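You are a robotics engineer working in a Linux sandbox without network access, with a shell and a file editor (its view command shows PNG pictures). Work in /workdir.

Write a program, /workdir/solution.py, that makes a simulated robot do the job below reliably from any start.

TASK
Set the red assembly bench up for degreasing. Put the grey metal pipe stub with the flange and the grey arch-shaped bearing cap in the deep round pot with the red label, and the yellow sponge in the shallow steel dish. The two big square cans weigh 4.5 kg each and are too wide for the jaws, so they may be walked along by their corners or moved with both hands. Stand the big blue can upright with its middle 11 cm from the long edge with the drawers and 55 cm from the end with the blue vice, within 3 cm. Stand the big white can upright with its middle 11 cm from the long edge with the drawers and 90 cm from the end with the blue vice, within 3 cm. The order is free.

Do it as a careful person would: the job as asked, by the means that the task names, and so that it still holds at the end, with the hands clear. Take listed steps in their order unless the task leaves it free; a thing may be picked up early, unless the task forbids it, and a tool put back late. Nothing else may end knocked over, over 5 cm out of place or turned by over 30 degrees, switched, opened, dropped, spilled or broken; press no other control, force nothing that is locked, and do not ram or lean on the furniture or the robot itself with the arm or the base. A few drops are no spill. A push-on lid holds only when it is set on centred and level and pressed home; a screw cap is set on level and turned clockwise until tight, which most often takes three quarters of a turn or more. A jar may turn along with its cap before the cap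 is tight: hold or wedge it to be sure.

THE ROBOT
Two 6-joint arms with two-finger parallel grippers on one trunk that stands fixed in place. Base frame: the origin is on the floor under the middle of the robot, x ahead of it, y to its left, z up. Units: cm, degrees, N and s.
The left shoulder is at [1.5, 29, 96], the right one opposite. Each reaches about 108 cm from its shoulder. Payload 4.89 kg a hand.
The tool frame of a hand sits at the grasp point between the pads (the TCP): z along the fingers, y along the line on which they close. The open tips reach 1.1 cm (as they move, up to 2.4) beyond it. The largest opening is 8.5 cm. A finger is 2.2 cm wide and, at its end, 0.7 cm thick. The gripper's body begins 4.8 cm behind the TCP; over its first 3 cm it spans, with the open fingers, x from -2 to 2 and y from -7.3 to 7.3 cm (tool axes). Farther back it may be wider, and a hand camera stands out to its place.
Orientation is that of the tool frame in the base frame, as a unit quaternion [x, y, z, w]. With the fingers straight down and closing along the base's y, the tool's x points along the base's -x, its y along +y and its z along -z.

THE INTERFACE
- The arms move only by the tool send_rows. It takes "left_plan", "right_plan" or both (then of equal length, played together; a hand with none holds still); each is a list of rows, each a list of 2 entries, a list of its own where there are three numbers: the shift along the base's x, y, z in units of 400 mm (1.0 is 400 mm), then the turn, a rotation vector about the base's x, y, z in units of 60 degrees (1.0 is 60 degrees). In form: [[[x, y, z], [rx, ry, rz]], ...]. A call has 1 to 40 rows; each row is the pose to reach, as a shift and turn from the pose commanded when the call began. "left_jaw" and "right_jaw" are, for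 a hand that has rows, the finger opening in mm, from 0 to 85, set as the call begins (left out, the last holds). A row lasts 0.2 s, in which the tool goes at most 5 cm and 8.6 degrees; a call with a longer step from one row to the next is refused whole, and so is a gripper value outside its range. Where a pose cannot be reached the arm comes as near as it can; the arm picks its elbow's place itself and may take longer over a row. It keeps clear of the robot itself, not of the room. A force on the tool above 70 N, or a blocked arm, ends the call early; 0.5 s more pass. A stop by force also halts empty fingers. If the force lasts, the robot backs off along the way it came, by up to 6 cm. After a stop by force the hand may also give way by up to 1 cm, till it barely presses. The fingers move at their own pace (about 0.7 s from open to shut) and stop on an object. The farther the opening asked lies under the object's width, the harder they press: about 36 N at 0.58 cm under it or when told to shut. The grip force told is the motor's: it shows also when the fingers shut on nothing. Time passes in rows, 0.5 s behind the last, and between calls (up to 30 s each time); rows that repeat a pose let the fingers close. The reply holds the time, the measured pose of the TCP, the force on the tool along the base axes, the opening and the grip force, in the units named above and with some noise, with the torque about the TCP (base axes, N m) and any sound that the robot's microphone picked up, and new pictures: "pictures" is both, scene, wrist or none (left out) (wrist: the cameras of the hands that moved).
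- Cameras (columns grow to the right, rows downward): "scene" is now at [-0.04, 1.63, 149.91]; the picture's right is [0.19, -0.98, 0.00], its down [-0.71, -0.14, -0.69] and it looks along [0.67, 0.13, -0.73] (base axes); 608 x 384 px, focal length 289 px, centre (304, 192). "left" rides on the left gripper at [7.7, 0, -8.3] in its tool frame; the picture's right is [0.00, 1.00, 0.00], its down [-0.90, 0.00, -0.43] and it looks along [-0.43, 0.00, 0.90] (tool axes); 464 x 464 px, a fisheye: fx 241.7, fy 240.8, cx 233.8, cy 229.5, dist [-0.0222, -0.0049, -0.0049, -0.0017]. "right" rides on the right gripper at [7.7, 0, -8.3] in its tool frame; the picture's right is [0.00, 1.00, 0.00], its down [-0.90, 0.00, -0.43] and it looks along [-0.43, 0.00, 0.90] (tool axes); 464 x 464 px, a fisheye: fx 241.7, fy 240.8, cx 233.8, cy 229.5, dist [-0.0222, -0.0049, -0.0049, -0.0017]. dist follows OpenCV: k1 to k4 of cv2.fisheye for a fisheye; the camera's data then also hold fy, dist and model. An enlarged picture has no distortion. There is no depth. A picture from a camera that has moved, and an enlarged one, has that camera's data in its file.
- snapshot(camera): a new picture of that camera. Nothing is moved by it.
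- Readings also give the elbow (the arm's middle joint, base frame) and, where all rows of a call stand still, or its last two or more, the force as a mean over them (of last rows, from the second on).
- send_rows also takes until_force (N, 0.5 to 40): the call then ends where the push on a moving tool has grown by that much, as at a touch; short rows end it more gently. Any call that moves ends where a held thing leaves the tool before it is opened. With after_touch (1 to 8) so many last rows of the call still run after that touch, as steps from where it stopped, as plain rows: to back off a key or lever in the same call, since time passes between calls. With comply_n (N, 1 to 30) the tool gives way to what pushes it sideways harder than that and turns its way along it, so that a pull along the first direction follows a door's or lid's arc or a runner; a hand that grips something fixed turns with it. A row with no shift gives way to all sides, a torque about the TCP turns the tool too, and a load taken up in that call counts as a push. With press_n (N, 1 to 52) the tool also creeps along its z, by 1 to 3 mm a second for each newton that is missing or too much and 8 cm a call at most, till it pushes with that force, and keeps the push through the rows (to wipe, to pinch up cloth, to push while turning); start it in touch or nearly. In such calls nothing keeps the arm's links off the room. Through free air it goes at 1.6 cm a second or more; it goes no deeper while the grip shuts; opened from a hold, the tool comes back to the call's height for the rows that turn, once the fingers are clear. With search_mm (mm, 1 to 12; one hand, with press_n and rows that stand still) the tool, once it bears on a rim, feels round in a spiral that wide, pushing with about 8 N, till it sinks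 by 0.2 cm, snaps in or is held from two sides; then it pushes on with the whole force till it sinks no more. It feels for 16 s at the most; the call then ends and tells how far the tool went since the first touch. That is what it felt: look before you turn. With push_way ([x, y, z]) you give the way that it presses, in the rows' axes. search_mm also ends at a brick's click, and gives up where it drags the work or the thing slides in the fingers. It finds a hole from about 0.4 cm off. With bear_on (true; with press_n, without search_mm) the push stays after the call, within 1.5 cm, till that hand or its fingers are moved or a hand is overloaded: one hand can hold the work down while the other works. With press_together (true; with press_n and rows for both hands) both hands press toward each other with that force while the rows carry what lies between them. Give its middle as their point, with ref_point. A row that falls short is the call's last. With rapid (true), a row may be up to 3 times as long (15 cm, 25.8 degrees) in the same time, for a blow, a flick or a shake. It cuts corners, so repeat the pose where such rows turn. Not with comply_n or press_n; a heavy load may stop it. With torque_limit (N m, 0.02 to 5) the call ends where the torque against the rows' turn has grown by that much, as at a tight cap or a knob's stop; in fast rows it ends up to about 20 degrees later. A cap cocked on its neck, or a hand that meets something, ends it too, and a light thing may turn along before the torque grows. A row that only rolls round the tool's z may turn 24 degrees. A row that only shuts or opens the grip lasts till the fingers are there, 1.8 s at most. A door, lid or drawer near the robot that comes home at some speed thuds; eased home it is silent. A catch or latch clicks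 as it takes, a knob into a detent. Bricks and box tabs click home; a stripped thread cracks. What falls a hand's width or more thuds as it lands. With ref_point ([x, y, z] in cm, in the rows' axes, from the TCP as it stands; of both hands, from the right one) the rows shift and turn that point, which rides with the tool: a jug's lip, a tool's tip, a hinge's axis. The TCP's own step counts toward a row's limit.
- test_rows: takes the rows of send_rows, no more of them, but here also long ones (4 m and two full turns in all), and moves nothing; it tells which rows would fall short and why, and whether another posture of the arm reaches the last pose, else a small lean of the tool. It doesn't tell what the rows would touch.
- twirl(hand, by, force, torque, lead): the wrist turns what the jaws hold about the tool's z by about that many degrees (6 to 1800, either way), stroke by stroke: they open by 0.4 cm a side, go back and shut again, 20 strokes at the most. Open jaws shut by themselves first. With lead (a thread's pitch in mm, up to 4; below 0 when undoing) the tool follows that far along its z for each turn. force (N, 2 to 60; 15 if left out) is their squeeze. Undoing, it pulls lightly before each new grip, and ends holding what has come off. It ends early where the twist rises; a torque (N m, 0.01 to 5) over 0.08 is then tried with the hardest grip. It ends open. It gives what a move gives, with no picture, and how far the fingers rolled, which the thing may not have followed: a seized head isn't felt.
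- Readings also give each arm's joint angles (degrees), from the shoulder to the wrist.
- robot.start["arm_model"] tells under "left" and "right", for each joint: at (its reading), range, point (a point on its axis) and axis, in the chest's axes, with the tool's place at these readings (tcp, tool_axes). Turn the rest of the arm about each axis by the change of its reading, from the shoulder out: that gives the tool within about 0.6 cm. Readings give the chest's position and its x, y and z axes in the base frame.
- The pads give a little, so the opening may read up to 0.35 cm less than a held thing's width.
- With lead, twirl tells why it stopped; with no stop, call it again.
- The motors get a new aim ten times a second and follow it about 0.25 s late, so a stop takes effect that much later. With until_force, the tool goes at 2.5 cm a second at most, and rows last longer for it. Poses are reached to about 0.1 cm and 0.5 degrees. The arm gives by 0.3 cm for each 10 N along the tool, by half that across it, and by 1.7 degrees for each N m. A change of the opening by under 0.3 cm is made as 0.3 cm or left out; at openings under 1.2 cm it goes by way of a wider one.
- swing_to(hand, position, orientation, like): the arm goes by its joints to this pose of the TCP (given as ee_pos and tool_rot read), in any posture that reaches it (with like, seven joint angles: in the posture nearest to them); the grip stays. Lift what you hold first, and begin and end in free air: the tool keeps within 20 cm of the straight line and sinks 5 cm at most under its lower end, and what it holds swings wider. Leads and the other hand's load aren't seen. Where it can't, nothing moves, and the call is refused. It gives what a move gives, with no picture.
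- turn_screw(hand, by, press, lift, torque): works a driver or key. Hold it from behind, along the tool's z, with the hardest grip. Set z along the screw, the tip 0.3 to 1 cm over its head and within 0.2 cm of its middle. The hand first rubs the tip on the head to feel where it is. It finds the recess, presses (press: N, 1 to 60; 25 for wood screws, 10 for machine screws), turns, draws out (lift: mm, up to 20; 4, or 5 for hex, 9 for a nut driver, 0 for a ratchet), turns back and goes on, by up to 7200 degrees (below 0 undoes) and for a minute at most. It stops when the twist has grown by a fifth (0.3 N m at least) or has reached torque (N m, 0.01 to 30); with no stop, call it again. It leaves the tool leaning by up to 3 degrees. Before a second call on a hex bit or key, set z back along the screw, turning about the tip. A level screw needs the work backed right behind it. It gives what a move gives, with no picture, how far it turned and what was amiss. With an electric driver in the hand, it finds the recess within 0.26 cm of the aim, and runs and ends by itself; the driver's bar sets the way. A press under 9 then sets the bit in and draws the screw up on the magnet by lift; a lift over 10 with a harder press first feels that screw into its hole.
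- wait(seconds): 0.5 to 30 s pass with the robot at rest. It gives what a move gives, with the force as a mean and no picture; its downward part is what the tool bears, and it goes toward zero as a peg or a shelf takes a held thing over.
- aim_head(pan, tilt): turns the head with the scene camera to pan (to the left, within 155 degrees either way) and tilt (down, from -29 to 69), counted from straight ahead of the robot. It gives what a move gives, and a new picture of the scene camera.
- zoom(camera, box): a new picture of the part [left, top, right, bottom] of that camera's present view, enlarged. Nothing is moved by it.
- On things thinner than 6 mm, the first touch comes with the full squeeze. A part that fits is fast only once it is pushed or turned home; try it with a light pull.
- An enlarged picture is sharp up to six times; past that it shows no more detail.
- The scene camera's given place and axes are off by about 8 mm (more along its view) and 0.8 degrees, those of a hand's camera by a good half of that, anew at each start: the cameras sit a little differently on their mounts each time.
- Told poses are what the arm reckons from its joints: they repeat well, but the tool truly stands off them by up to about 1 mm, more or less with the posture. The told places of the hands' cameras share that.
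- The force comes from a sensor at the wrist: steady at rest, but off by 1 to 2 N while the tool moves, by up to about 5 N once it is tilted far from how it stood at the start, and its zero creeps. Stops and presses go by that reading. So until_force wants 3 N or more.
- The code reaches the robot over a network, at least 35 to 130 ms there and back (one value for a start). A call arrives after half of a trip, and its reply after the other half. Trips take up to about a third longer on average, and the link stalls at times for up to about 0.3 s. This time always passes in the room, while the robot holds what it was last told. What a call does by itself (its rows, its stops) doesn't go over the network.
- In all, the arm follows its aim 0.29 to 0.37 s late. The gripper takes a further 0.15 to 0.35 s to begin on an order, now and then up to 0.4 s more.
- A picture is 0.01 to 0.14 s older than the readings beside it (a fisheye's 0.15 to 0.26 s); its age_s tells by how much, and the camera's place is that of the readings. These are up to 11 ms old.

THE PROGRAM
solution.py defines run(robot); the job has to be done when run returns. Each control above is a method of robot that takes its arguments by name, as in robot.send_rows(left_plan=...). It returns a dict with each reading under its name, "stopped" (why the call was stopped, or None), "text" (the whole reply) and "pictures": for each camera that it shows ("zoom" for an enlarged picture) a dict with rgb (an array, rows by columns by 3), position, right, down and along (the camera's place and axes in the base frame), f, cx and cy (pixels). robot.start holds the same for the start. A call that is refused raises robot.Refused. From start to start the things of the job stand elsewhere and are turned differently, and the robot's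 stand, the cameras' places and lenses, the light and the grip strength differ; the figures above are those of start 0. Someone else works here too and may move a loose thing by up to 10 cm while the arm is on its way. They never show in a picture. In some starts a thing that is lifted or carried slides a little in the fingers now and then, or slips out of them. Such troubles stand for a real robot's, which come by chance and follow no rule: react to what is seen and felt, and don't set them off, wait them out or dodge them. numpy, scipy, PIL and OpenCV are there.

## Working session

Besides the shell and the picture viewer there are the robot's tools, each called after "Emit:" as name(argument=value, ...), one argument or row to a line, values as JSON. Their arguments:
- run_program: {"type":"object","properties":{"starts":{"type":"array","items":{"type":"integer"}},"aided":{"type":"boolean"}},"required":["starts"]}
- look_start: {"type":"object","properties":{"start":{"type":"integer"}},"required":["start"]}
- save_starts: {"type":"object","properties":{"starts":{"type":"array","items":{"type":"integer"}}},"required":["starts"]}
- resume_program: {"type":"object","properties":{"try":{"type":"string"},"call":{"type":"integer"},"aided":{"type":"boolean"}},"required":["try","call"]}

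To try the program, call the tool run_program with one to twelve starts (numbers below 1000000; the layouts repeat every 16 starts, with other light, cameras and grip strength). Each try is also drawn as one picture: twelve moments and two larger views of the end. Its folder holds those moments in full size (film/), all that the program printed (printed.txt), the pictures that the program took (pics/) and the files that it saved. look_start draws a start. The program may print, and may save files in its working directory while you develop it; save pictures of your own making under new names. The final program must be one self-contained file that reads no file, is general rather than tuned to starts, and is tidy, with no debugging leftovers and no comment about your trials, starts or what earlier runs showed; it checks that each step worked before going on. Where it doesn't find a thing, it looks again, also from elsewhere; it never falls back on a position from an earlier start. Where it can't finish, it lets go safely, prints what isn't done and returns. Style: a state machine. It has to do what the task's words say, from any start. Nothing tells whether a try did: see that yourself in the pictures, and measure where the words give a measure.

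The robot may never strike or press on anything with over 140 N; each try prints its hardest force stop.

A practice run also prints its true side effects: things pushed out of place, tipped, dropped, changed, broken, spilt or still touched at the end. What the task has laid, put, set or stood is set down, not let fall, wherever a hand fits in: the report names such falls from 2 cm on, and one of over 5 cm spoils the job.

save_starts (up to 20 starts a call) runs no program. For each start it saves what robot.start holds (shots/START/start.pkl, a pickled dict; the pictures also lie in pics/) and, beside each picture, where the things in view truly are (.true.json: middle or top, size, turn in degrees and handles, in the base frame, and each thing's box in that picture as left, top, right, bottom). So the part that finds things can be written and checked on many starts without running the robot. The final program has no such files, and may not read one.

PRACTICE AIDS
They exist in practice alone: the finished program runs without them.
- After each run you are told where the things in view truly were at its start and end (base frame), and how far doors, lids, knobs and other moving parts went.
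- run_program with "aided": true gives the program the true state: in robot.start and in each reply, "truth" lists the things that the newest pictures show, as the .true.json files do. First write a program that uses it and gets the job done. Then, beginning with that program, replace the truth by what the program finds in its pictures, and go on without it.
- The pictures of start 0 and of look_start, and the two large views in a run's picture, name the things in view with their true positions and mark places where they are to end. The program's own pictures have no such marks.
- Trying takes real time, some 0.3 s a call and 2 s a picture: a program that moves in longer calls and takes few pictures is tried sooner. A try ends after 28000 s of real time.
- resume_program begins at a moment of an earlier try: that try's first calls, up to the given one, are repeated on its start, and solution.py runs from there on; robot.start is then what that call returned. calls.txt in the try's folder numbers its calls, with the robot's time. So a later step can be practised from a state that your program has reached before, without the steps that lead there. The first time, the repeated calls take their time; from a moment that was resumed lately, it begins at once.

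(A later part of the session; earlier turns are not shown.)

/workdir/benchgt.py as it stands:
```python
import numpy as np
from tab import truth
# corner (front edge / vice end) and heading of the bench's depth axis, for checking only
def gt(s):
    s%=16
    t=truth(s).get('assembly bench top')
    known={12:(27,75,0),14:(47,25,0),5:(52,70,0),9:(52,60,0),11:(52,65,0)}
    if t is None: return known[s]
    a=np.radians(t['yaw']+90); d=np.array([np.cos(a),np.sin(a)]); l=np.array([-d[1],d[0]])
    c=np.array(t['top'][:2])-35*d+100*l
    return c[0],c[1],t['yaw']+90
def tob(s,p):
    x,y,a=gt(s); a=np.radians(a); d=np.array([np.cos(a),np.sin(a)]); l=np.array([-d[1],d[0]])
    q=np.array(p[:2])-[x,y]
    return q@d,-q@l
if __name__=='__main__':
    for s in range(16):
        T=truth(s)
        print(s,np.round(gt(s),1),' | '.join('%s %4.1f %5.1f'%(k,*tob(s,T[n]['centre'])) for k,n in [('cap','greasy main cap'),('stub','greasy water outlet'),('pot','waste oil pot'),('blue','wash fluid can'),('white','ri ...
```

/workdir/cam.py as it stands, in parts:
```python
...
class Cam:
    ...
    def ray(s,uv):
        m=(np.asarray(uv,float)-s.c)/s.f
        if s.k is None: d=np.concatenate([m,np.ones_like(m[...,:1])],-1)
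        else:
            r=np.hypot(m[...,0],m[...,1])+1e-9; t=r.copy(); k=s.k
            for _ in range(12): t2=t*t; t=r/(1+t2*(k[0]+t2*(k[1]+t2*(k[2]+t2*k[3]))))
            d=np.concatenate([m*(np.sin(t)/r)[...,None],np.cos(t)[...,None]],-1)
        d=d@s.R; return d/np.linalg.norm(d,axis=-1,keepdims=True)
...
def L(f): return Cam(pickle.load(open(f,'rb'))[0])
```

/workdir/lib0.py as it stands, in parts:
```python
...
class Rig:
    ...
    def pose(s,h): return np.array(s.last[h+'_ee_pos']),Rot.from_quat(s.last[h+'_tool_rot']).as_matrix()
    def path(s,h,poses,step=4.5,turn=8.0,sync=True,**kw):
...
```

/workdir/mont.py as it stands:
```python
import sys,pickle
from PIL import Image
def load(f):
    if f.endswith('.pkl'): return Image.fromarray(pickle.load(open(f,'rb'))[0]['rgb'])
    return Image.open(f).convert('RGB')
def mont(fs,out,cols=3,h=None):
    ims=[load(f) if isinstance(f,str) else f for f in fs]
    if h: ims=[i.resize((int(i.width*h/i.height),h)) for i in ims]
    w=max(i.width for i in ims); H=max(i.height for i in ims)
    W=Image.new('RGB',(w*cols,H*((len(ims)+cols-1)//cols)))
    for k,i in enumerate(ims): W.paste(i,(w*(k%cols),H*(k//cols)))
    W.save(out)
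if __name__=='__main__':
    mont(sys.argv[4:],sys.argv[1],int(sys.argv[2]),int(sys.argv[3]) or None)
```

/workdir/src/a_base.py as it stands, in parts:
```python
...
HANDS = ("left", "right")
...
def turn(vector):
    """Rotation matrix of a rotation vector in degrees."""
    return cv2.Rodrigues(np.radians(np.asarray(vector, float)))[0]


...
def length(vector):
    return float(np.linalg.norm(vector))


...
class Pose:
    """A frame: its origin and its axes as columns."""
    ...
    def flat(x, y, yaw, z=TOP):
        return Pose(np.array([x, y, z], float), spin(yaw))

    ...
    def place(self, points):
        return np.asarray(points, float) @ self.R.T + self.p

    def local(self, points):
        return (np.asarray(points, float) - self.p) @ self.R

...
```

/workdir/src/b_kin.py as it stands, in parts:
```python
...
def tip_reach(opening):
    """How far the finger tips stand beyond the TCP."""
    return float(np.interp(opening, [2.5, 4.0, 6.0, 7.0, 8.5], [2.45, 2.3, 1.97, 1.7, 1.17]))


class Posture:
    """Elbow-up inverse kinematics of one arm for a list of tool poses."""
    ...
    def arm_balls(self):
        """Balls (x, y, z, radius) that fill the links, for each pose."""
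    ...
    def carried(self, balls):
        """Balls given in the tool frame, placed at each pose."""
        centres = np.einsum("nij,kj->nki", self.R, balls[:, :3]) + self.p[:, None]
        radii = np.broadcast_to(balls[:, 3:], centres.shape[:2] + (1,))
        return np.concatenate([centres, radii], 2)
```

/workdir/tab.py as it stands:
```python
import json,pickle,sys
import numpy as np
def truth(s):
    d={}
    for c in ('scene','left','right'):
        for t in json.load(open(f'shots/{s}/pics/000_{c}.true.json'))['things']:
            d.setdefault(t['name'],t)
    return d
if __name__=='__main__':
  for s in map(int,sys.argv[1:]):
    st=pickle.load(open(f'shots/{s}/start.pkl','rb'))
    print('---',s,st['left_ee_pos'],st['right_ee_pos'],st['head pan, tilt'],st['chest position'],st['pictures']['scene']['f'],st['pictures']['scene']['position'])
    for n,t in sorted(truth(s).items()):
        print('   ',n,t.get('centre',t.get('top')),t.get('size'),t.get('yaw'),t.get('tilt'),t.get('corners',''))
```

Emit:
run_program(
  starts=[24,25,26,27,28,29,30,31],
  aided=true,
)

```text
start 24: the program ran to its end; ended at 46 s after 29 calls; force stops 0; side effects: none; picture: runs/009_start24/film.png
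truly, at the start (base frame, cm): greasy water outlet middle [62.4, -13.7, 91.0], turned -57.0 degrees; waste oil pot middle [83.2, 41.7, 96.5], turned -66.0 degrees; greasy main cap middle [61.1, 28.0, 89.1], turned -1.0 degrees; sponge middle [79.9, -38.2, 89.6]; nut dish middle [65.4, -32.5, 89.2], turned -10.0 degrees; wash fluid can middle [78.5, 12.8, 99.7], turned -180.0 degrees; assembly bench top top [92.0, -25.0, 88.0], turned -90.0 degrees; rinse aid can middle [84.8, -13.4, 99.7], turned -180.0 degrees; torque zero key middle [72.5, -52.0, 94.9], slid to -0.0 (shut 0.0, open 0.4)
truly, at the end (base frame, cm): greasy water outlet middle [62.4, -13.7, 91.0], turned -57.0 degrees; waste oil pot middle [83.2, 41.7, 96.5], turned -66.0 degrees; greasy main cap middle [61.1, 28.0, 89.1], turned -1.0 degrees; sponge middle [79.9, -38.2, 89.6]; nut dish middle [65.4, -32.5, 89.2], turned -10.0 degrees; wash fluid can middle [78.5, 12.8, 99.7], turned -180.0 degrees; assembly bench top top [92.0, -25.0, 88.0], turned -90.0 degrees; rinse aid can middle [84.8, -13.4, 99.7], turned -180.0 degrees
truly, parts that move: torque zero key slides from 0 (shut) to 4 (open) mm: -0 at the start, -0 to -0 on the way, -0 at the end; blue vice jaw slides from 0 (shut) to 80 (open) mm: 12 at the start, 12 to 12 on the way, 12 at the end; blue vice screw turns from 0 (shut) to 5760 (open) degrees: 864 at the start, 864 to 864 on the way, 864 at the end; vacuum tester clamp slides from 0 (shut) to 71 (open) mm: 0 at the start, 0 to 0 on the way, 0 at the end; vacuum pump switch turns from 0 (shut) to 90 (open) degrees: 0 at the start, 0 to 0 on the way, 0 at the end; sprung blanking pad slides from 0 (shut) to 9 (open) mm: -0 at the start, -0 to -0 on the way, -0 at the end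; blanking clamp lever turns from 0 (shut) to 90 (open) degrees: 0 at the start, 0 to 0 on the way, 0 at the end; packer lever turns from 0 (shut) to 80 (open) degrees: -0 at the start, -0 to -0 on the way, -0 at the end
layout 8

start 25: the program ran to its end; ended at 50 s after 33 calls; force stops 0; side effects: none; picture: runs/009_start25/film.png
truly, at the start (base frame, cm): greasy water outlet middle [60.0, -16.8, 91.0], turned 151.0 degrees; waste oil pot middle [83.0, 28.7, 96.5], turned 94.0 degrees; greasy main cap middle [56.8, 19.4, 89.1], turned 89.0 degrees; sponge middle [72.9, -46.7, 89.6]; nut dish middle [56.6, -48.6, 89.2], turned -96.0 degrees; wash fluid can middle [75.7, 1.4, 99.7], turned -180.0 degrees; rinse aid can middle [73.9, -31.3, 99.7], turned -180.0 degrees
truly, at the end (base frame, cm): greasy water outlet middle [60.0, -16.8, 91.0], turned 151.0 degrees; waste oil pot middle [83.0, 28.7, 96.5], turned 94.0 degrees; greasy main cap middle [56.8, 19.4, 89.1], turned 89.0 degrees; sponge middle [72.9, -46.7, 89.6]; nut dish middle [56.6, -48.6, 89.2], turned -96.0 degrees; wash fluid can middle [75.7, 1.4, 99.7], turned -180.0 degrees; rinse aid can middle [73.9, -31.3, 99.7], turned -180.0 degrees
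truly, parts that move: blue vice jaw slides from 0 (shut) to 80 (open) mm: 12 at the start, 12 to 12 on the way, 12 at the end; blue vice screw turns from 0 (shut) to 5760 (open) degrees: 864 at the start, 864 to 864 on the way, 864 at the end; vacuum tester clamp slides from 0 (shut) to 71 (open) mm: 0 at the start, 0 to 0 on the way, 0 at the end; sprung blanking pad slides from 0 (shut) to 9 (open) mm: -0 at the start, -0 to -0 on the way, -0 at the end; blanking clamp lever turns from 0 (shut) to 90 (open) degrees: 0 at the start, 0 to 0 on the way, 0 at the end; vacuum pump switch turns from 0 (shut) to 90 (open) degrees: 0 at the start, 0 to 0 on the way, 0 at the end; bolts drawer slides from 0 (shut) to 459 (open) mm: 0 at the start, 0 to 0 on the way, 0 at the end; torque zero key slides from 0 (shut) to 4 (open) mm: -0 at the start, -0 to -0 on the way, -0 at the end
layout 9

start 26: the program ran to its end; ended at 46 s after 31 calls; force stops 0; side effects: none; picture: runs/009_start26/film.png
truly, at the start (base frame, cm): greasy water outlet middle [57.7, -6.1, 91.0], turned 116.0 degrees; waste oil pot middle [81.4, 41.9, 96.5], turned -15.0 degrees; greasy main cap middle [54.3, 46.7, 89.1], turned 96.0 degrees; sponge middle [85.9, -34.0, 89.6]; nut dish middle [71.5, -41.1, 89.2], turned -5.0 degrees; wash fluid can middle [80.1, 5.2, 99.7], turned -180.0 degrees; assembly bench top top [87.0, -30.0, 88.0], turned -90.0 degrees; rinse aid can middle [81.9, -10.0, 99.7], turned -180.0 degrees
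truly, at the end (base frame, cm): greasy water outlet middle [57.7, -6.1, 91.0], turned 116.0 degrees; waste oil pot middle [81.4, 41.9, 96.5], turned -15.0 degrees; greasy main cap middle [54.3, 46.7, 89.1], turned 96.0 degrees; sponge middle [85.9, -34.0, 89.6]; nut dish middle [71.5, -41.1, 89.2], turned -5.0 degrees; wash fluid can middle [80.1, 5.2, 99.7], turned -180.0 degrees; assembly bench top top [87.0, -30.0, 88.0], turned -90.0 degrees; rinse aid can middle [81.9, -10.0, 99.7], turned -180.0 degrees
truly, parts that move: blue vice jaw slides from 0 (shut) to 80 (open) mm: 12 at the start, 12 to 12 on the way, 12 at the end; blue vice screw turns from 0 (shut) to 5760 (open) degrees: 864 at the start, 864 to 864 on the way, 864 at the end; vacuum tester clamp slides from 0 (shut) to 71 (open) mm: 0 at the start, 0 to 0 on the way, 0 at the end; sprung blanking pad slides from 0 (shut) to 9 (open) mm: -0 at the start, -0 to -0 on the way, -0 at the end; vacuum pump switch turns from 0 (shut) to 90 (open) degrees: 0 at the start, 0 to 0 on the way, 0 at the end; blanking clamp lever turns from 0 (shut) to 90 (open) degrees: 0 at the start, 0 to 0 on the way, 0 at the end; bolts drawer slides from 0 (shut) to 459 (open) mm: 0 at the start, 0 to 0 on the way, 0 at the end; gauge needle turns from 0 (shut) to 270 (open) degrees: -0 at the start, -0 to -0 on the way, -0 at the end
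layout 10

start 27: the program ran to its end; ended at 48 s after 31 calls; force stops 0; side effects: none; picture: runs/009_start27/film.png
truly, at the start (base frame, cm): greasy water outlet middle [62.1, -11.5, 91.0], turned 25.0 degrees; waste oil pot middle [66.5, 39.9, 96.5], turned 110.0 degrees; greasy main cap middle [66.1, 11.3, 89.1], turned -93.0 degrees; sponge middle [75.4, -49.6, 89.6]; nut dish middle [59.4, -43.9, 89.2], turned 105.0 degrees; wash fluid can middle [81.3, 3.5, 99.7], turned -180.0 degrees; rinse aid can middle [76.2, -27.0, 99.7], turned -180.0 degrees
truly, at the end (base frame, cm): greasy water outlet middle [62.1, -11.5, 91.0], turned 25.0 degrees; waste oil pot middle [66.5, 39.9, 96.5], turned 110.0 degrees; greasy main cap middle [66.1, 11.3, 89.1], turned -93.0 degrees; sponge middle [75.4, -49.6, 89.6]; nut dish middle [59.4, -43.9, 89.2], turned 105.0 degrees; wash fluid can middle [81.3, 3.5, 99.7], turned -180.0 degrees; rinse aid can middle [76.2, -27.0, 99.7], turned -180.0 degrees
truly, parts that move: blue vice jaw slides from 0 (shut) to 80 (open) mm: 12 at the start, 12 to 12 on the way, 12 at the end; blue vice screw turns from 0 (shut) to 5760 (open) degrees: 864 at the start, 864 to 864 on the way, 864 at the end; vacuum tester clamp slides from 0 (shut) to 71 (open) mm: 0 at the start, 0 to 0 on the way, 0 at the end; sprung blanking pad slides from 0 (shut) to 9 (open) mm: -0 at the start, -0 to -0 on the way, -0 at the end; blanking clamp lever turns from 0 (shut) to 90 (open) degrees: 0 at the start, 0 to 0 on the way, 0 at the end; bolts drawer slides from 0 (shut) to 459 (open) mm: 0 at the start, 0 to 0 on the way, 0 at the end; heater setting dial turns from 0 (shut) to 120 (open) degrees: 0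 at the start, 0 to 0 on the way, 0 at the end; torque zero key slides from 0 (shut) to 4 (open) mm: -0 at the start, -0 to -0 on the way, -0 at the end
layout 11

start 28: the program ran to its end; ended at 55 s after 35 calls; force stops 0; side effects: none; picture: runs/009_start28/film.png
truly, at the start (base frame, cm): greasy water outlet middle [41.6, 9.9, 91.0], turned 96.0 degrees; waste oil pot middle [58.2, 45.5, 96.5], turned 169.0 degrees; greasy main cap middle [32.1, 49.8, 89.1], turned -105.0 degrees; sponge middle [58.8, -28.0, 89.6]; nut dish middle [35.2, -34.6, 89.2], turned 166.0 degrees; wash fluid can middle [56.3, 22.3, 99.7], turned -180.0 degrees; assembly bench top top [62.0, -25.0, 88.0], turned -90.0 degrees; rinse aid can middle [46.6, -11.0, 99.7], turned -180.0 degrees; blanking clamp lever middle [77.5, -2.1, 128.2], turned to 0.0 degrees (shut 0.0, open 90.0); vacuum tester clamp middle [77.0, 2.0, 119.6], slid to 0.0 (shut 0.0, open 7.1); sprung blanking pad middle [77.0, 2.0, 111.9], slid to -0.0 (shut 0.0, open 0.9)
truly, at the end (base frame, cm): greasy water outlet middle [41.6, 9.9, 91.0], turned 96.0 degrees; waste oil pot middle [58.2, 45.5, 96.5], turned 169.0 degrees; greasy main cap middle [32.1, 49.8, 89.1], turned -105.0 degrees; sponge middle [58.8, -28.0, 89.6]; nut dish middle [35.2, -34.6, 89.2], turned 166.0 degrees; wash fluid can middle [56.3, 22.3, 99.7], turned -180.0 degrees; assembly bench top top [62.0, -25.0, 88.0], turned -90.0 degrees; rinse aid can middle [46.6, -11.0, 99.7], turned -180.0 degrees; blue vice screw middle [23.7, 63.5, 96.1], turned to 864.0 degrees (shut 0.0, open 5760.0); blue vice jaw middle [32.4, 65.0, 95.9], slid to 1.2 (shut 0.0, open 8.0)
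truly, parts that move: blanking clamp lever turns from 0 (shut) to 90 (open) degrees: 0 at the start, 0 to 0 on the way, 0 at the end; vacuum tester clamp slides from 0 (shut) to 71 (open) mm: 0 at the start, 0 to 0 on the way, 0 at the end; sprung blanking pad slides from 0 (shut) to 9 (open) mm: -0 at the start, -0 to -0 on the way, -0 at the end; blue vice screw turns from 0 (shut) to 5760 (open) degrees: 864 at the start, 864 to 864 on the way, 864 at the end; blue vice jaw slides from 0 (shut) to 80 (open) mm: 12 at the start, 12 to 12 on the way, 12 at the end; vacuum pump switch turns from 0 (shut) to 90 (open) degrees: 0 at the start, 0 to 0 on the way, 0 at the end; bolts drawer slides from 0 (shut) to 459 (open) mm: 0 at the start, 0 to 0 on the way, 0 at the end; heater setting dial turns from 0 (shut) to 120 (open) degrees: 0 at the start, 0 to 0 on the way, 0 at the end
layout 12

start 29: the program ran to its end; ended at 53 s after 33 calls; force stops 0; side effects: none; picture: runs/009_start29/film.png
truly, at the start (base frame, cm): greasy water outlet middle [70.9, -0.2, 91.0], turned 81.0 degrees; waste oil pot middle [77.4, 44.4, 96.5], turned -170.0 degrees; greasy main cap middle [55.4, 34.4, 89.1], turned 36.0 degrees; sponge middle [73.3, -35.4, 89.6]; nut dish middle [54.2, -45.5, 89.2], turned 37.0 degrees; wash fluid can middle [70.2, 21.1, 99.7], turned -180.0 degrees; assembly bench top top [82.0, -35.0, 88.0], turned -90.0 degrees; rinse aid can middle [66.9, -16.2, 99.7], turned -180.0 degrees
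truly, at the end (base frame, cm): greasy water outlet middle [70.9, -0.2, 91.0], turned 81.0 degrees; waste oil pot middle [77.4, 44.4, 96.5], turned -170.0 degrees; greasy main cap middle [55.4, 34.4, 89.1], turned 36.0 degrees; sponge middle [73.3, -35.4, 89.6]; nut dish middle [54.2, -45.5, 89.2], turned 37.0 degrees; wash fluid can middle [70.2, 21.1, 99.7], turned -180.0 degrees; assembly bench top top [82.0, -35.0, 88.0], turned -90.0 degrees; rinse aid can middle [66.9, -16.2, 99.7], turned -180.0 degrees; blue vice screw middle [43.8, 53.5, 96.1], turned to 864.0 degrees (shut 0.0, open 5760.0)
truly, parts that move: blue vice screw turns from 0 (shut) to 5760 (open) degrees: 864 at the start, 864 to 864 on the way, 864 at the end; blue vice jaw slides from 0 (shut) to 80 (open) mm: 12 at the start, 12 to 12 on the way, 12 at the end; vacuum tester clamp slides from 0 (shut) to 71 (open) mm: 0 at the start, 0 to 0 on the way, 0 at the end; sprung blanking pad slides from 0 (shut) to 9 (open) mm: -0 at the start, -0 to -0 on the way, -0 at the end; vacuum pump switch turns from 0 (shut) to 90 (open) degrees: 0 at the start, 0 to 0 on the way, 0 at the end; blanking clamp lever turns from 0 (shut) to 90 (open) degrees: 0 at the start, 0 to 0 on the way, 0 at the end; bolts drawer slides from 0 (shut) to 459 (open) mm: 0 at the start, 0 to 0 on the way, 0 at the end; torque zero key slides from 0 (shut) to 4 (open) mm: -0 at the start, -0 to -0 on the way, -0 at the end
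layout 13

start 30: the program ran to its end; ended at 52 s after 33 calls; force stops 0; side effects: none; picture: runs/009_start30/film.png
truly, at the start (base frame, cm): greasy water outlet middle [53.2, -72.0, 91.0], turned -179.0 degrees; waste oil pot middle [75.1, -8.2, 96.5], turned 28.0 degrees; greasy main cap middle [64.6, -25.9, 89.1], turned -159.0 degrees; sponge middle [77.6, -76.7, 89.6]; nut dish middle [60.4, -86.2, 89.2], turned -148.0 degrees; wash fluid can middle [61.8, -39.3, 99.7], turned -180.0 degrees; rinse aid can middle [77.0, -61.6, 99.7], turned -180.0 degrees; blue vice screw middle [43.8, 13.5, 96.1], turned to 864.0 degrees (shut 0.0, open 5760.0); blue vice jaw middle [52.4, 15.0, 95.9], slid to 1.2 (shut 0.0, open 8.0)
truly, at the end (base frame, cm): greasy water outlet middle [53.2, -72.0, 91.0], turned -179.0 degrees; waste oil pot middle [75.1, -8.2, 96.5], turned 28.0 degrees; greasy main cap middle [64.6, -25.9, 89.1], turned -159.0 degrees; sponge middle [77.6, -76.7, 89.6]; nut dish middle [60.4, -86.2, 89.2], turned -148.0 degrees; wash fluid can middle [61.8, -39.3, 99.7], turned -180.0 degrees; assembly bench top top [82.0, -75.0, 88.0], turned -90.0 degrees; rinse aid can middle [77.0, -61.6, 99.7], turned -180.0 degrees
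truly, parts that move: blue vice screw turns from 0 (shut) to 5760 (open) degrees: 864 at the start, 864 to 864 on the way, 864 at the end; blue vice jaw slides from 0 (shut) to 80 (open) mm: 12 at the start, 12 to 12 on the way, 12 at the end; vacuum tester clamp slides from 0 (shut) to 71 (open) mm: 0 at the start, 0 to 0 on the way, 0 at the end; sprung blanking pad slides from 0 (shut) to 9 (open) mm: -0 at the start, -0 to -0 on the way, -0 at the end; vacuum pump switch turns from 0 (shut) to 90 (open) degrees: 0 at the start, 0 to 0 on the way, 0 at the end; blanking clamp lever turns from 0 (shut) to 90 (open) degrees: 0 at the start, 0 to 0 on the way, 0 at the end; torque zero key slides from 0 (shut) to 4 (open) mm: -0 at the start, -0 to -0 on the way, -0 at the end; packer lever turns from 0 (shut) to 80 (open) degrees: -0 at the start, -0 to -0 on the way, -0 at the end
layout 14

start 31: the program ran to its end; ended at 55 s after 31 calls; force stops 0; side effects: none; picture: runs/009_start31/film.png
truly, at the start (base frame, cm): greasy water outlet middle [59.7, 11.5, 91.0], turned -86.0 degrees; waste oil pot middle [87.5, 55.4, 96.5], turned -175.0 degrees; greasy main cap middle [65.6, 64.9, 89.1], turned 160.0 degrees; sponge middle [89.6, -12.5, 89.6]; nut dish middle [62.9, -20.3, 89.2], turned -158.0 degrees; wash fluid can middle [65.2, 27.8, 99.7], turned -180.0 degrees; assembly bench top top [92.0, -5.0, 88.0], turned -90.0 degrees; rinse aid can middle [79.4, 13.0, 99.7], turned -180.0 degrees
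truly, at the end (base frame, cm): greasy water outlet middle [59.7, 11.5, 91.0], turned -86.0 degrees; waste oil pot middle [87.5, 55.4, 96.5], turned -175.0 degrees; greasy main cap middle [65.6, 64.9, 89.1], turned 160.0 degrees; sponge middle [89.6, -12.5, 89.6]; nut dish middle [62.9, -20.3, 89.2], turned -158.0 degrees; wash fluid can middle [65.2, 27.8, 99.7], turned -180.0 degrees; assembly bench top top [92.0, -5.0, 88.0], turned -90.0 degrees; rinse aid can middle [79.4, 13.0, 99.7], turned -180.0 degrees
truly, parts that move: blue vice jaw slides from 0 (shut) to 80 (open) mm: 12 at the start, 12 to 12 on the way, 12 at the end; blue vice screw turns from 0 (shut) to 5760 (open) degrees: 864 at the start, 864 to 864 on the way, 864 at the end; vacuum tester clamp slides from 0 (shut) to 71 (open) mm: 0 at the start, 0 to 0 on the way, 0 at the end; vacuum pump switch turns from 0 (shut) to 90 (open) degrees: 0 at the start, 0 to 0 on the way, 0 at the end; sprung blanking pad slides from 0 (shut) to 9 (open) mm: -0 at the start, -0 to -0 on the way, -0 at the end; blanking clamp lever turns from 0 (shut) to 90 (open) degrees: 0 at the start, 0 to 0 on the way, 0 at the end; bolts drawer slides from 0 (shut) to 459 (open) mm: 0 at the start, 0 to 0 on the way, 0 at the end; heater setting dial turns from 0 (shut) to 120 (open) degrees: 0 at the start, 0 to 0 on the way, 0 at the end
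layout 15
```

```bash
cd /workdir; ls runs/008_start4 | tr '\n' ' '; cd runs; python3 ../mont.py ../pics/a.png 3 0 008_start0/head{0,1,2}.pkl 008_start4/head{0,1,2}.pkl 008_start5/svleft{18,46,60}.pkl
```

```text
calls.txt film film.png head0.pkl head1.pkl head2.pkl hv_blue.pkl hv_cap.pkl hv_dish.pkl hv_pot.pkl hv_sponge.pkl hv_stub.pkl hv_white.pkl pics printed.txt solution.py svright102.pkl svright46.pkl svright60.pkl svright74.pkl 
```

View /workdir/pics/a.png

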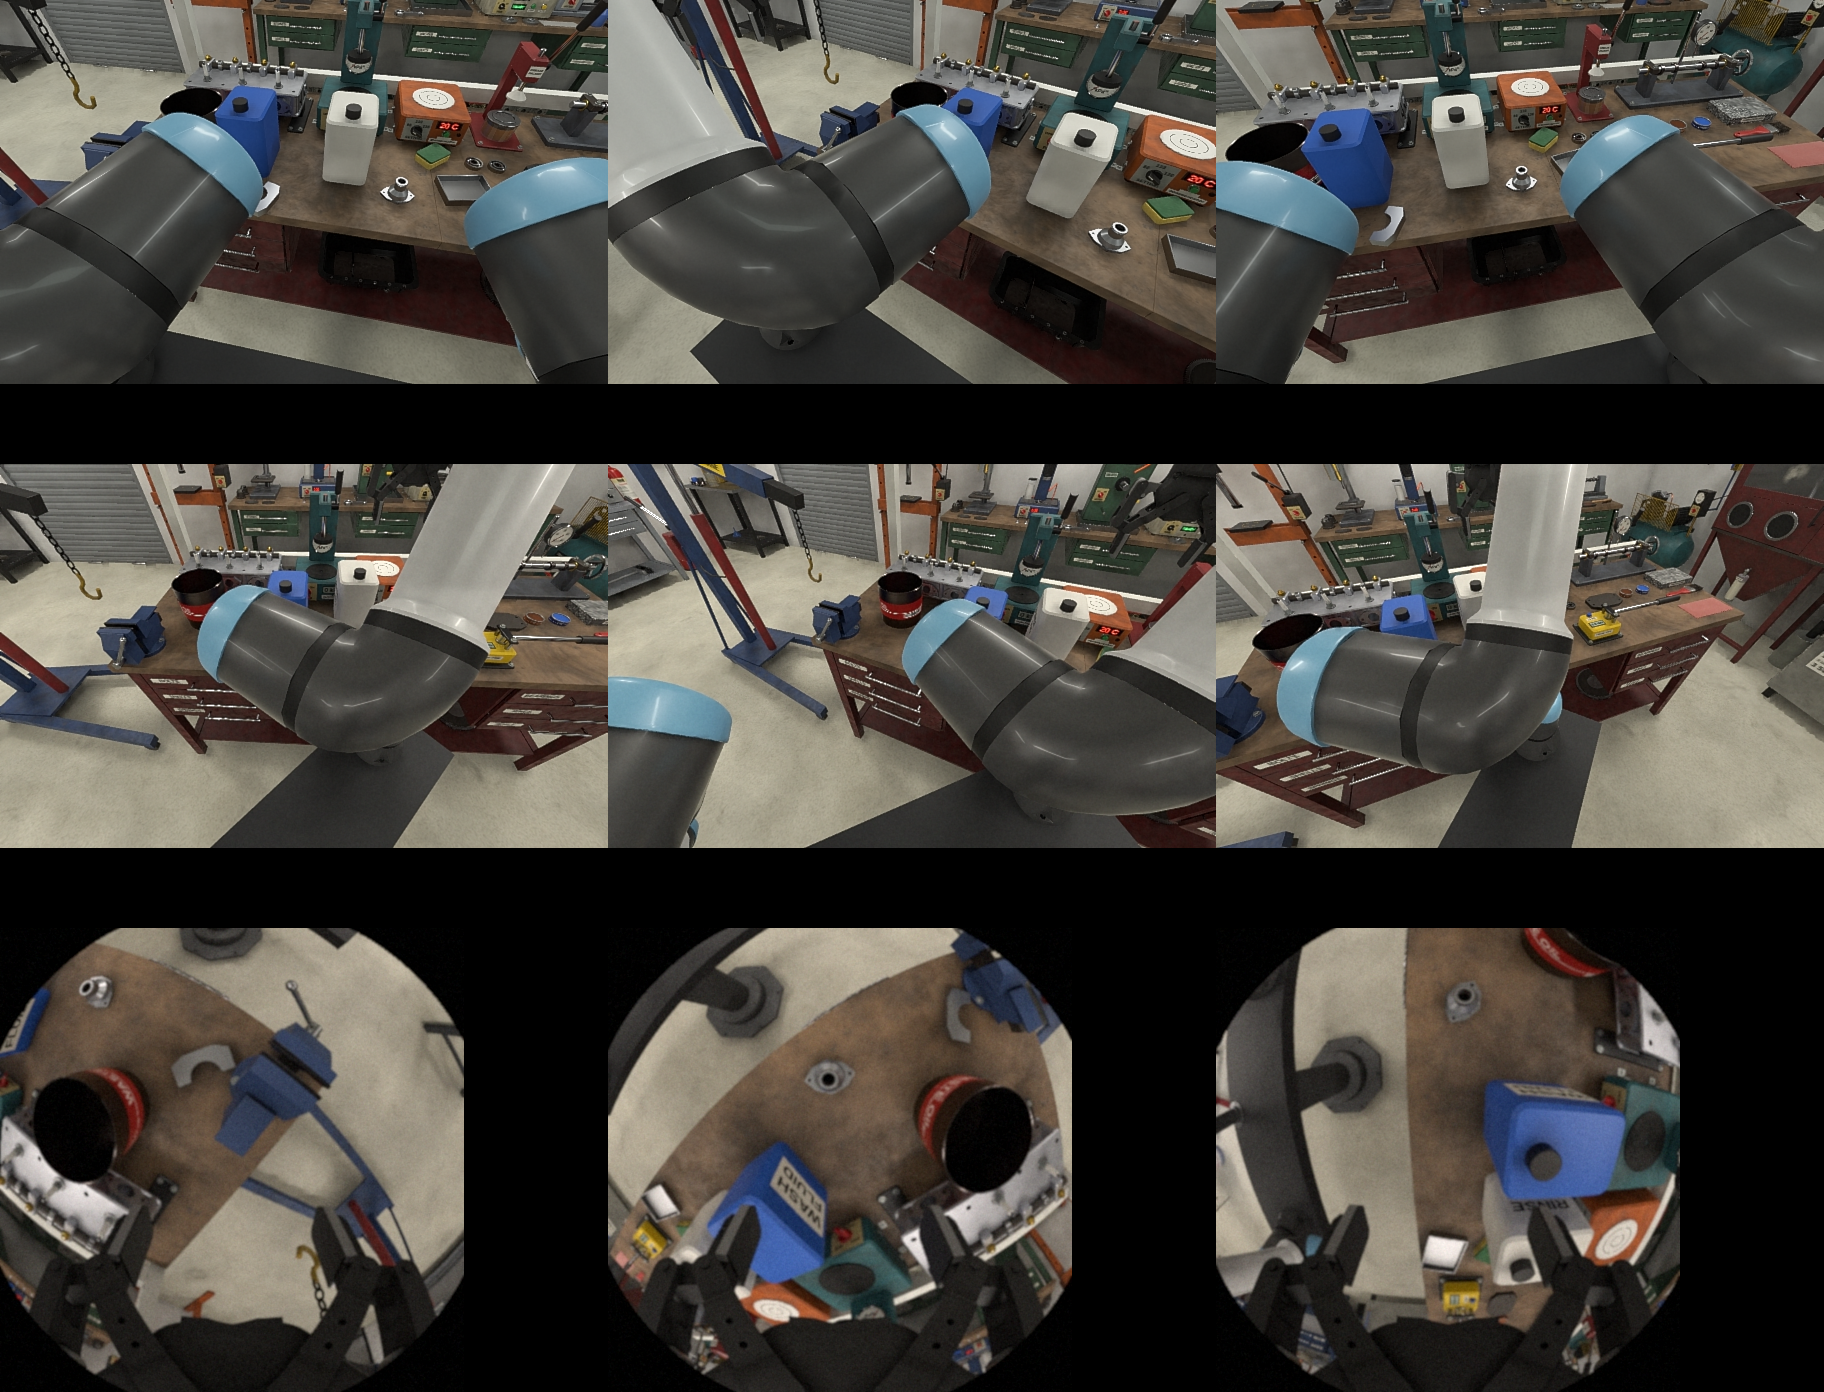

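```bash
cd /workdir; python3 - <<'E'
from cam import *
np.set_printoptions(precision=2,suppress=True)
d='runs/007_start0/'
def hit(c,uv,ax,val):
    r=c.ray(np.array(uv,float)); return c.o+r*((val-c.o[ax])/r[:,ax])[:,None]-[45,-5,125]
c=L(d+'h1.pkl')
print('cam near face',hit(c,[(262,60),(290,42),(301,80),(272,96)],0,43.7))
print('box near face',hit(c,[(463,52),(488,52),(478,113),(447,115)],0,43.4))
print('cyl',hit(c,[(349,72),(452,60),(405,90)],0,45), hit(c,[(405,90)],0,41.2))
c=L(d+'h2.pkl')
print('cam front',hit(c,[(988-608,97),(1025-608,95),(1025-608,143),(985-608,143)],0,36))
E
cat > src/c_body.py <<'E'


def string_of_balls(first, last, radius, count):
    return [[*point, radius] for point in np.linspace(first, last, count)]


def hand_balls(opening):
    """Balls (x, y, z, radius) in the tool frame that fill the hand and its camera."""
    tip, half = tip_reach(opening), opening / 2
    swing = np.radians(np.interp(opening, [0, 3.5, 6, 8.5], [46, 29, 16, 0]))
    knuckle = (3.06 + 3.15 * np.cos(swing) + 0.38 * np.sin(swing),
               -8.35 + 3.15 * np.sin(swing) - 0.38 * np.cos(swing))
    finger = []
    for x in (-0.7, 0.7):
        finger += string_of_balls((x, half + 0.38, tip - 0.4), (x, half + 0.4, tip - 1.8), 0.4, 3)
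        finger += string_of_balls((x, half + 0.55, tip - 2.5), (x, half + 0.9, tip - 4.3), 0.6, 3)
        finger += string_of_balls((x, half + 2.5, tip - 5.15), (x, *knuckle), 0.62, 5)
        finger += string_of_balls((x, half + 0.7, tip - 5.0), (x, 1.3, -7.7), 1.1, 4)
    finger = np.array(finger)
    body = [[0, y, -6.8, 2.0] for y in (-1.8, 0, 1.8)]
    body += [[2.9 * np.cos(a), 2.9 * np.sin(a), -8.9, 1.0] for a in np.arange(12) * np.pi / 6]
    body += string_of_balls((0, 0, -11.2), (0, 0, -19), 4.0, 5)
    plug = [[-4.5, y, z, 0.8] for y in (-1.0, 1.0) for z in (-8.8, -10.3, -11.8)]
    camera = [[x, y, z, 0.7] for y in (-0.7, 0.7)
              for x, z in ((7.2, -9.1), (8.3, -8.6), (9.0, -10.1), (7.9, -10.7))]
    camera += string_of_balls((7.0, 0, -10.9), (4.5, 0, -12.3), 0.9, 3)
    return np.vstack([finger, finger * [1, -1, 1, 1], body, plug, camera])
E
cat > src/e_view.py <<'E'


# ---------------------------------------------------------------- pictures

class View:
    """One picture with its camera, whose mounting error can be corrected afterwards."""

    def __init__(self, name, picture, body=()):
        self.name, self.rgb, self.body = name, picture["rgb"], np.reshape(body, (-1, 4))
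        u, _, v = np.linalg.svd(np.array([picture["right"], picture["down"], picture["along"]]).T)
        self.told = self.pose = Pose(np.array(picture["position"], float), u @ v)
        self.focal = np.array([picture["f"], picture.get("fy", picture["f"])])
        self.centre = np.array([picture["cx"], picture["cy"]])
        self.dist = picture.get("dist")

    def correct(self, error):
        """Apply a mounting error: a shift in cm and a turn in degrees, in the camera's axes."""
        self.pose = self.told @ Pose(error[:3], turn(error[3:]))
        return self

    def project(self, points):
        q = self.pose.local(points)
        if self.dist is None:
            return q[..., :2] / np.maximum(q[..., 2:], 1e-3) * self.focal + self.centre
        radius = np.hypot(q[..., 0], q[..., 1]) + 1e-9
        angle = np.minimum(np.arctan2(radius, q[..., 2]), 1.5)
        bent = angle * np.polyval([*self.dist[::-1], 1.0], angle ** 2)
        return q[..., :2] * (bent / radius)[..., None] * self.focal + self.centre

    def sample(self, image, points):
        """Values of an image of this view at a 2-D array of places; zero outside it."""
        uv = np.clip(self.project(points), -9, 9999).astype(np.float32)
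        return cv2.remap(image, uv[..., 0], uv[..., 1], cv2.INTER_LINEAR)

    def blot(self, mask, points):
        """Clear the part of a mask that the hull of some places covers."""
        if (self.pose.local(points)[:, 2] > 0).any():
            outline = cv2.convexHull(np.clip(self.project(points), -3000, 3000).astype(np.int32))
            cv2.fillConvexPoly(mask, outline, 0)

    def unhidden(self):
        """Mask of the pixels that show the room and not the robot or the lens's dark rim."""
        rows, columns = np.indices(self.rgb.shape[:2])
        mask = np.ones(rows.shape, np.uint8)
        if self.dist is not None:
            mask[np.hypot(columns - self.centre[0], rows - self.centre[1]) > 243] = 0
        angles = np.arange(10) * np.pi / 5
        for ball in self.body:
            sight = ball[:3] - self.pose.p
            radius = ball[3] + 0.35
            if sight @ self.pose.R[:, 2] > 0.5 and length(sight) > 1.3 * radius:
                a, b = np.linalg.svd(sight[None])[2][1:]
                self.blot(mask, ball[:3] + radius * (np.outer(np.cos(angles), a)
                                                     + np.outer(np.sin(angles), b)))
        return mask
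E
cat > dev.py <<'E'
import sys,glob,os,pickle,json,importlib
src=''.join(open(f).read() for f in sorted(glob.glob('/workdir/src/*.py')))
open('/tmp/sol.py','w').write(src); sys.path.insert(0,'/tmp')
from sol import *
from benchgt import gt
from tab import truth
from PIL import Image
from mont import mont
np.set_printoptions(precision=2,suppress=True,linewidth=160)
RUNS={int(d.split('start')[1])%16:d for d in glob.glob('/workdir/runs/00[89]_start*')}
def body(r):
    out=[]
    for h in HANDS:
        P=Posture(h,[Pose(np.array(r[h+'_ee_pos']),Rotation.from_quat(r[h+'_tool_rot']).as_matrix())])
        out+=[P.arm_balls()[0],P.carried(hand_balls(r[h+'_gripper_width']))[0]]
    return np.vstack(out)
def loadview(f):
    p,t,r=pickle.load(open(f,'rb'))
    h=min(HANDS,key=lambda h:length(np.array(r[h+'_ee_pos'])-p['position']))
    v=View(h,p,body(r)); v.file=os.path.basename(f)[:-4]; return v
def views(s,pat='sv*'): return [loadview(f) for f in sorted(glob.glob(RUNS[s]+'/'+pat+'.pkl'))]
def startviews(s):
    st=pickle.load(open(f'/workdir/shots/{s}/start.pkl','rb'))
    return [View(k,p,body(st)) for k,p in st['pictures'].items()]
def grid(B,x0,x1,y0,y1,z,res):
    X,Y=np.meshgrid(np.arange(x1,x0,-res),np.arange(y1,y0,-res),indexing='ij')
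    return B.place(np.stack([X,Y,np.full_like(X,z)],-1))
E
python3 - <<'E'
from dev import *
ims=[]
for s,k in ((5,1),(10,0),(3,3),(12,4)):
    v=views(s)[k]; B=Pose.flat(*gt(s)); G=grid(B,-8,48,-130,10,0,0.25)
    m=v.sample(v.unhidden(),G)
    o=v.sample(v.rgb,G); o[m==0]//=3
    l=np.log(cv2.GaussianBlur(v.rgb.astype(np.float32),(0,0),1)+8); c=v.sample(l[...,0]-l[...,2],G)
    ims+=[Image.fromarray(o),Image.fromarray(np.clip(c*300+60,0,255).astype(np.uint8)).convert('RGB')]
    g=v.sample(l[...,1],G); ims.append(Image.fromarray(np.clip((g-cv2.GaussianBlur(g,(0,0),10))*700+128,0,255).astype(np.uint8)).convert('RGB'))
mont(ims,'pics/a.png',3)
E
```

```text
cam near face [[-1.3   9.51 11.15]
 [-1.3   7.68 12.41]
 [-1.3   6.56  9.99]
 [-1.3   8.52  8.74]]
box near face [[-1.6  -3.78 12.52]
 [-1.6  -5.33 12.61]
 [-1.6  -6.11  8.72]
 [-1.6  -4.1   8.43]]
cyl [[ 0.    3.19 10.32]
 [ 0.   -3.62 11.53]
 [ 0.   -1.04  9.36]] [[-3.8  -0.39 10.67]]
cam front [[-9.    1.8  11.98]
 [-9.   -0.26 12.24]
 [-9.   -1.07  9.43]
 [-9.    1.3   9.23]]
```

View /workdir/pics/a.png

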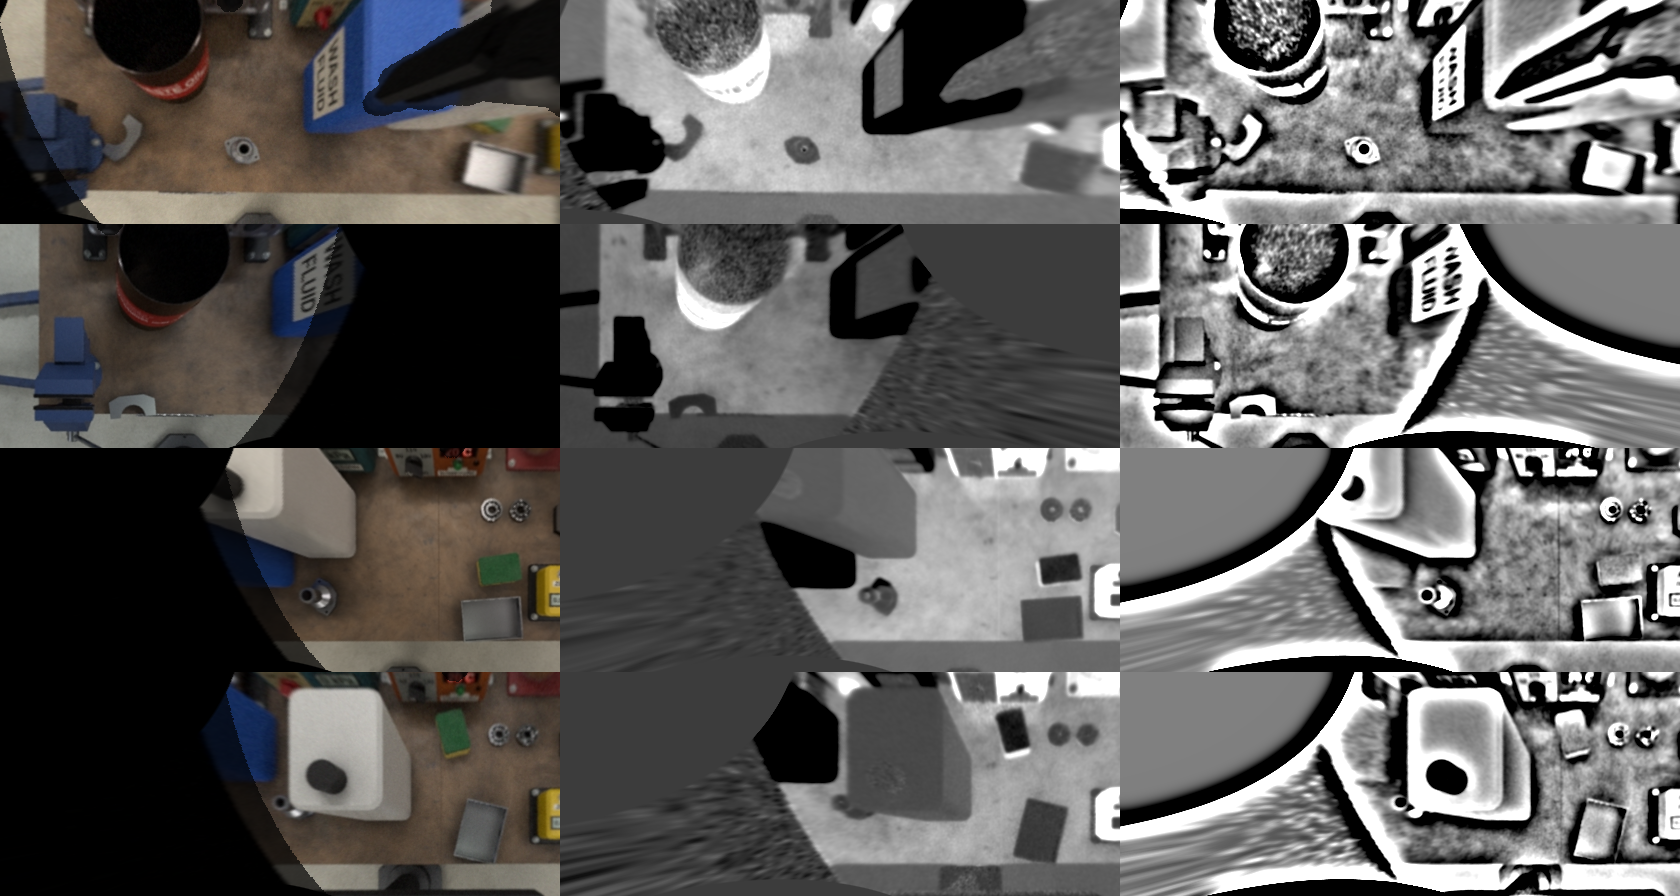

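```bash
cd /workdir; python3 - <<'E'
import re
s=open('src/c_body.py').read()
s=s.replace("""    plug = [[-4.5, y, z, 0.8] for y in (-1.0, 1.0) for z in (-8.8, -10.3, -11.8)]
    camera = [[x, y, z, 0.7] for y in (-0.7, 0.7)
              for x, z in ((7.2, -9.1), (8.3, -8.6), (9.0, -10.1), (7.9, -10.7))]
    camera += string_of_balls((7.0, 0, -10.9), (4.5, 0, -12.3), 0.9, 3)
""","""    plug = [[-4.55, y, z, 0.75] for y in (-1.0, 1.0) for z in (-9.1, -10.6, -12.1)]
    camera = [[x, y, z, 0.7] for y in (-0.55, 0.55)
              for x, z in ((8.95, -11.0), (7.95, -11.6), (7.4, -10.1), (8.35, -9.45))]
    camera += string_of_balls((7.0, 0, -11.6), (4.5, 0, -12.6), 0.9, 3)
""")
open('src/c_body.py','w').write(s)
E
python3 - <<'E'
from dev import *
import collections
S=collections.defaultdict(list)
for s in range(16):
    T=truth(s); B=Pose.flat(*gt(s))
    for v in views(s,'hv*'):
        l=np.log(cv2.GaussianBlur(v.rgb.astype(np.float32),(0,0),0.8)+4); F=np.dstack([l[...,0]-l[...,1],l[...,2]-l[...,1],l[...,1]])
        G=grid(B,1,38,-120,-20,0,1); m=v.sample(v.unhidden(),G)>0; f=v.sample(F,G)[m]
        k=(f[:,0]>0.03)&(f[:,0]<0.45)&(f[:,1]<-0.08)&(f[:,1]>-0.6)&(f[:,2]>3.3)
        ref=np.median(f[k],0); S['ref'].append(ref); S['spread'].append(np.percentile(f[k],90,0)-np.percentile(f[k],10,0))
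        n=v.file[3:]; key=dict(cap='greasy main cap',stub='greasy water outlet',pot='waste oil pot',blue='wash fluid can',white='rinse aid can',sponge='sponge',dish='nut dish')[n]
        P=Pose.flat(*T[key]['centre'][:2],T[key].get('yaw',0))
        pts={'cap':{'cap':(4.2,0,2.2)},'stub':{'stub':(2,0,3)},'pot':{'pot':(0,0,17)},'blue':{'blue':(-4,0,21),'bcap':(4.3,0,23.5)},'white':{'white':(-4,0,21),'wcap':(4.3,0,23.5)},'sponge':{'sponge':(0,0,3.2)},'dish':{'dish':(0,0,0.3)}}[n]
        for a,p in pts.items(): S[a].append(v.sample(F,P.place([[p]]))[0,0]-ref)
        if n in('cap','stub'):
            S['floor'].append(np.median(v.sample(F,grid(B,-8,-3,-tob_v-10 if 0 else B.local(v.pose.p)[1]-10,B.local(v.pose.p)[1]+10,0,1)).reshape(-1,3),0)-ref)
for k,a in S.items(): a=np.array(a); print('%7s'%k,'min',a.min(0),'med',np.median(a,0),'max',a.max(0))
E
```

```text
    ref min [ 0.07 -0.29  4.1 ] med [ 0.17 -0.2   4.45] max [ 0.27 -0.11  4.86]
 spread min [0.04 0.06 0.32] med [0.07 0.1  0.66] max [0.18 0.19 1.32]
   blue min [-0.43  0.56  0.34] med [-0.4   0.6   0.45] max [-0.36  0.64  0.53]
   bcap min [-0.17  0.13 -0.38] med [-0.15  0.16 -0.18] max [-0.12  0.18  0.22]
    cap min [-0.19  0.15  0.11] med [-0.16  0.18  0.45] max [-0.15  0.22  0.87]
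  floor min [-0.15  0.05 -0.77] med [-0.14  0.08  0.49] max [-0.11  0.17  0.77]
   dish min [-0.18  0.13  0.23] med [-0.16  0.17  0.45] max [-0.11  0.21  0.95]
    pot min [-0.08  0.01 -2.63] med [-0.02  0.07 -2.13] max [ 0.09  0.22 -1.8 ]
 sponge min [-0.77 -0.38 -0.15] med [-0.75 -0.26  0.09] max [-0.63 -0.23  0.18]
   stub min [-0.18  0.11 -0.53] med [-0.15  0.18  0.19] max [-0.11  0.21  0.83]
  white min [-0.2   0.14  0.85] med [-0.16  0.15  1.02] max [-0.14  0.2   1.1 ]
   wcap min [-0.17  0.15 -0.34] med [-0.15  0.17 -0.16] max [-0.13  0.2   0.23]
```

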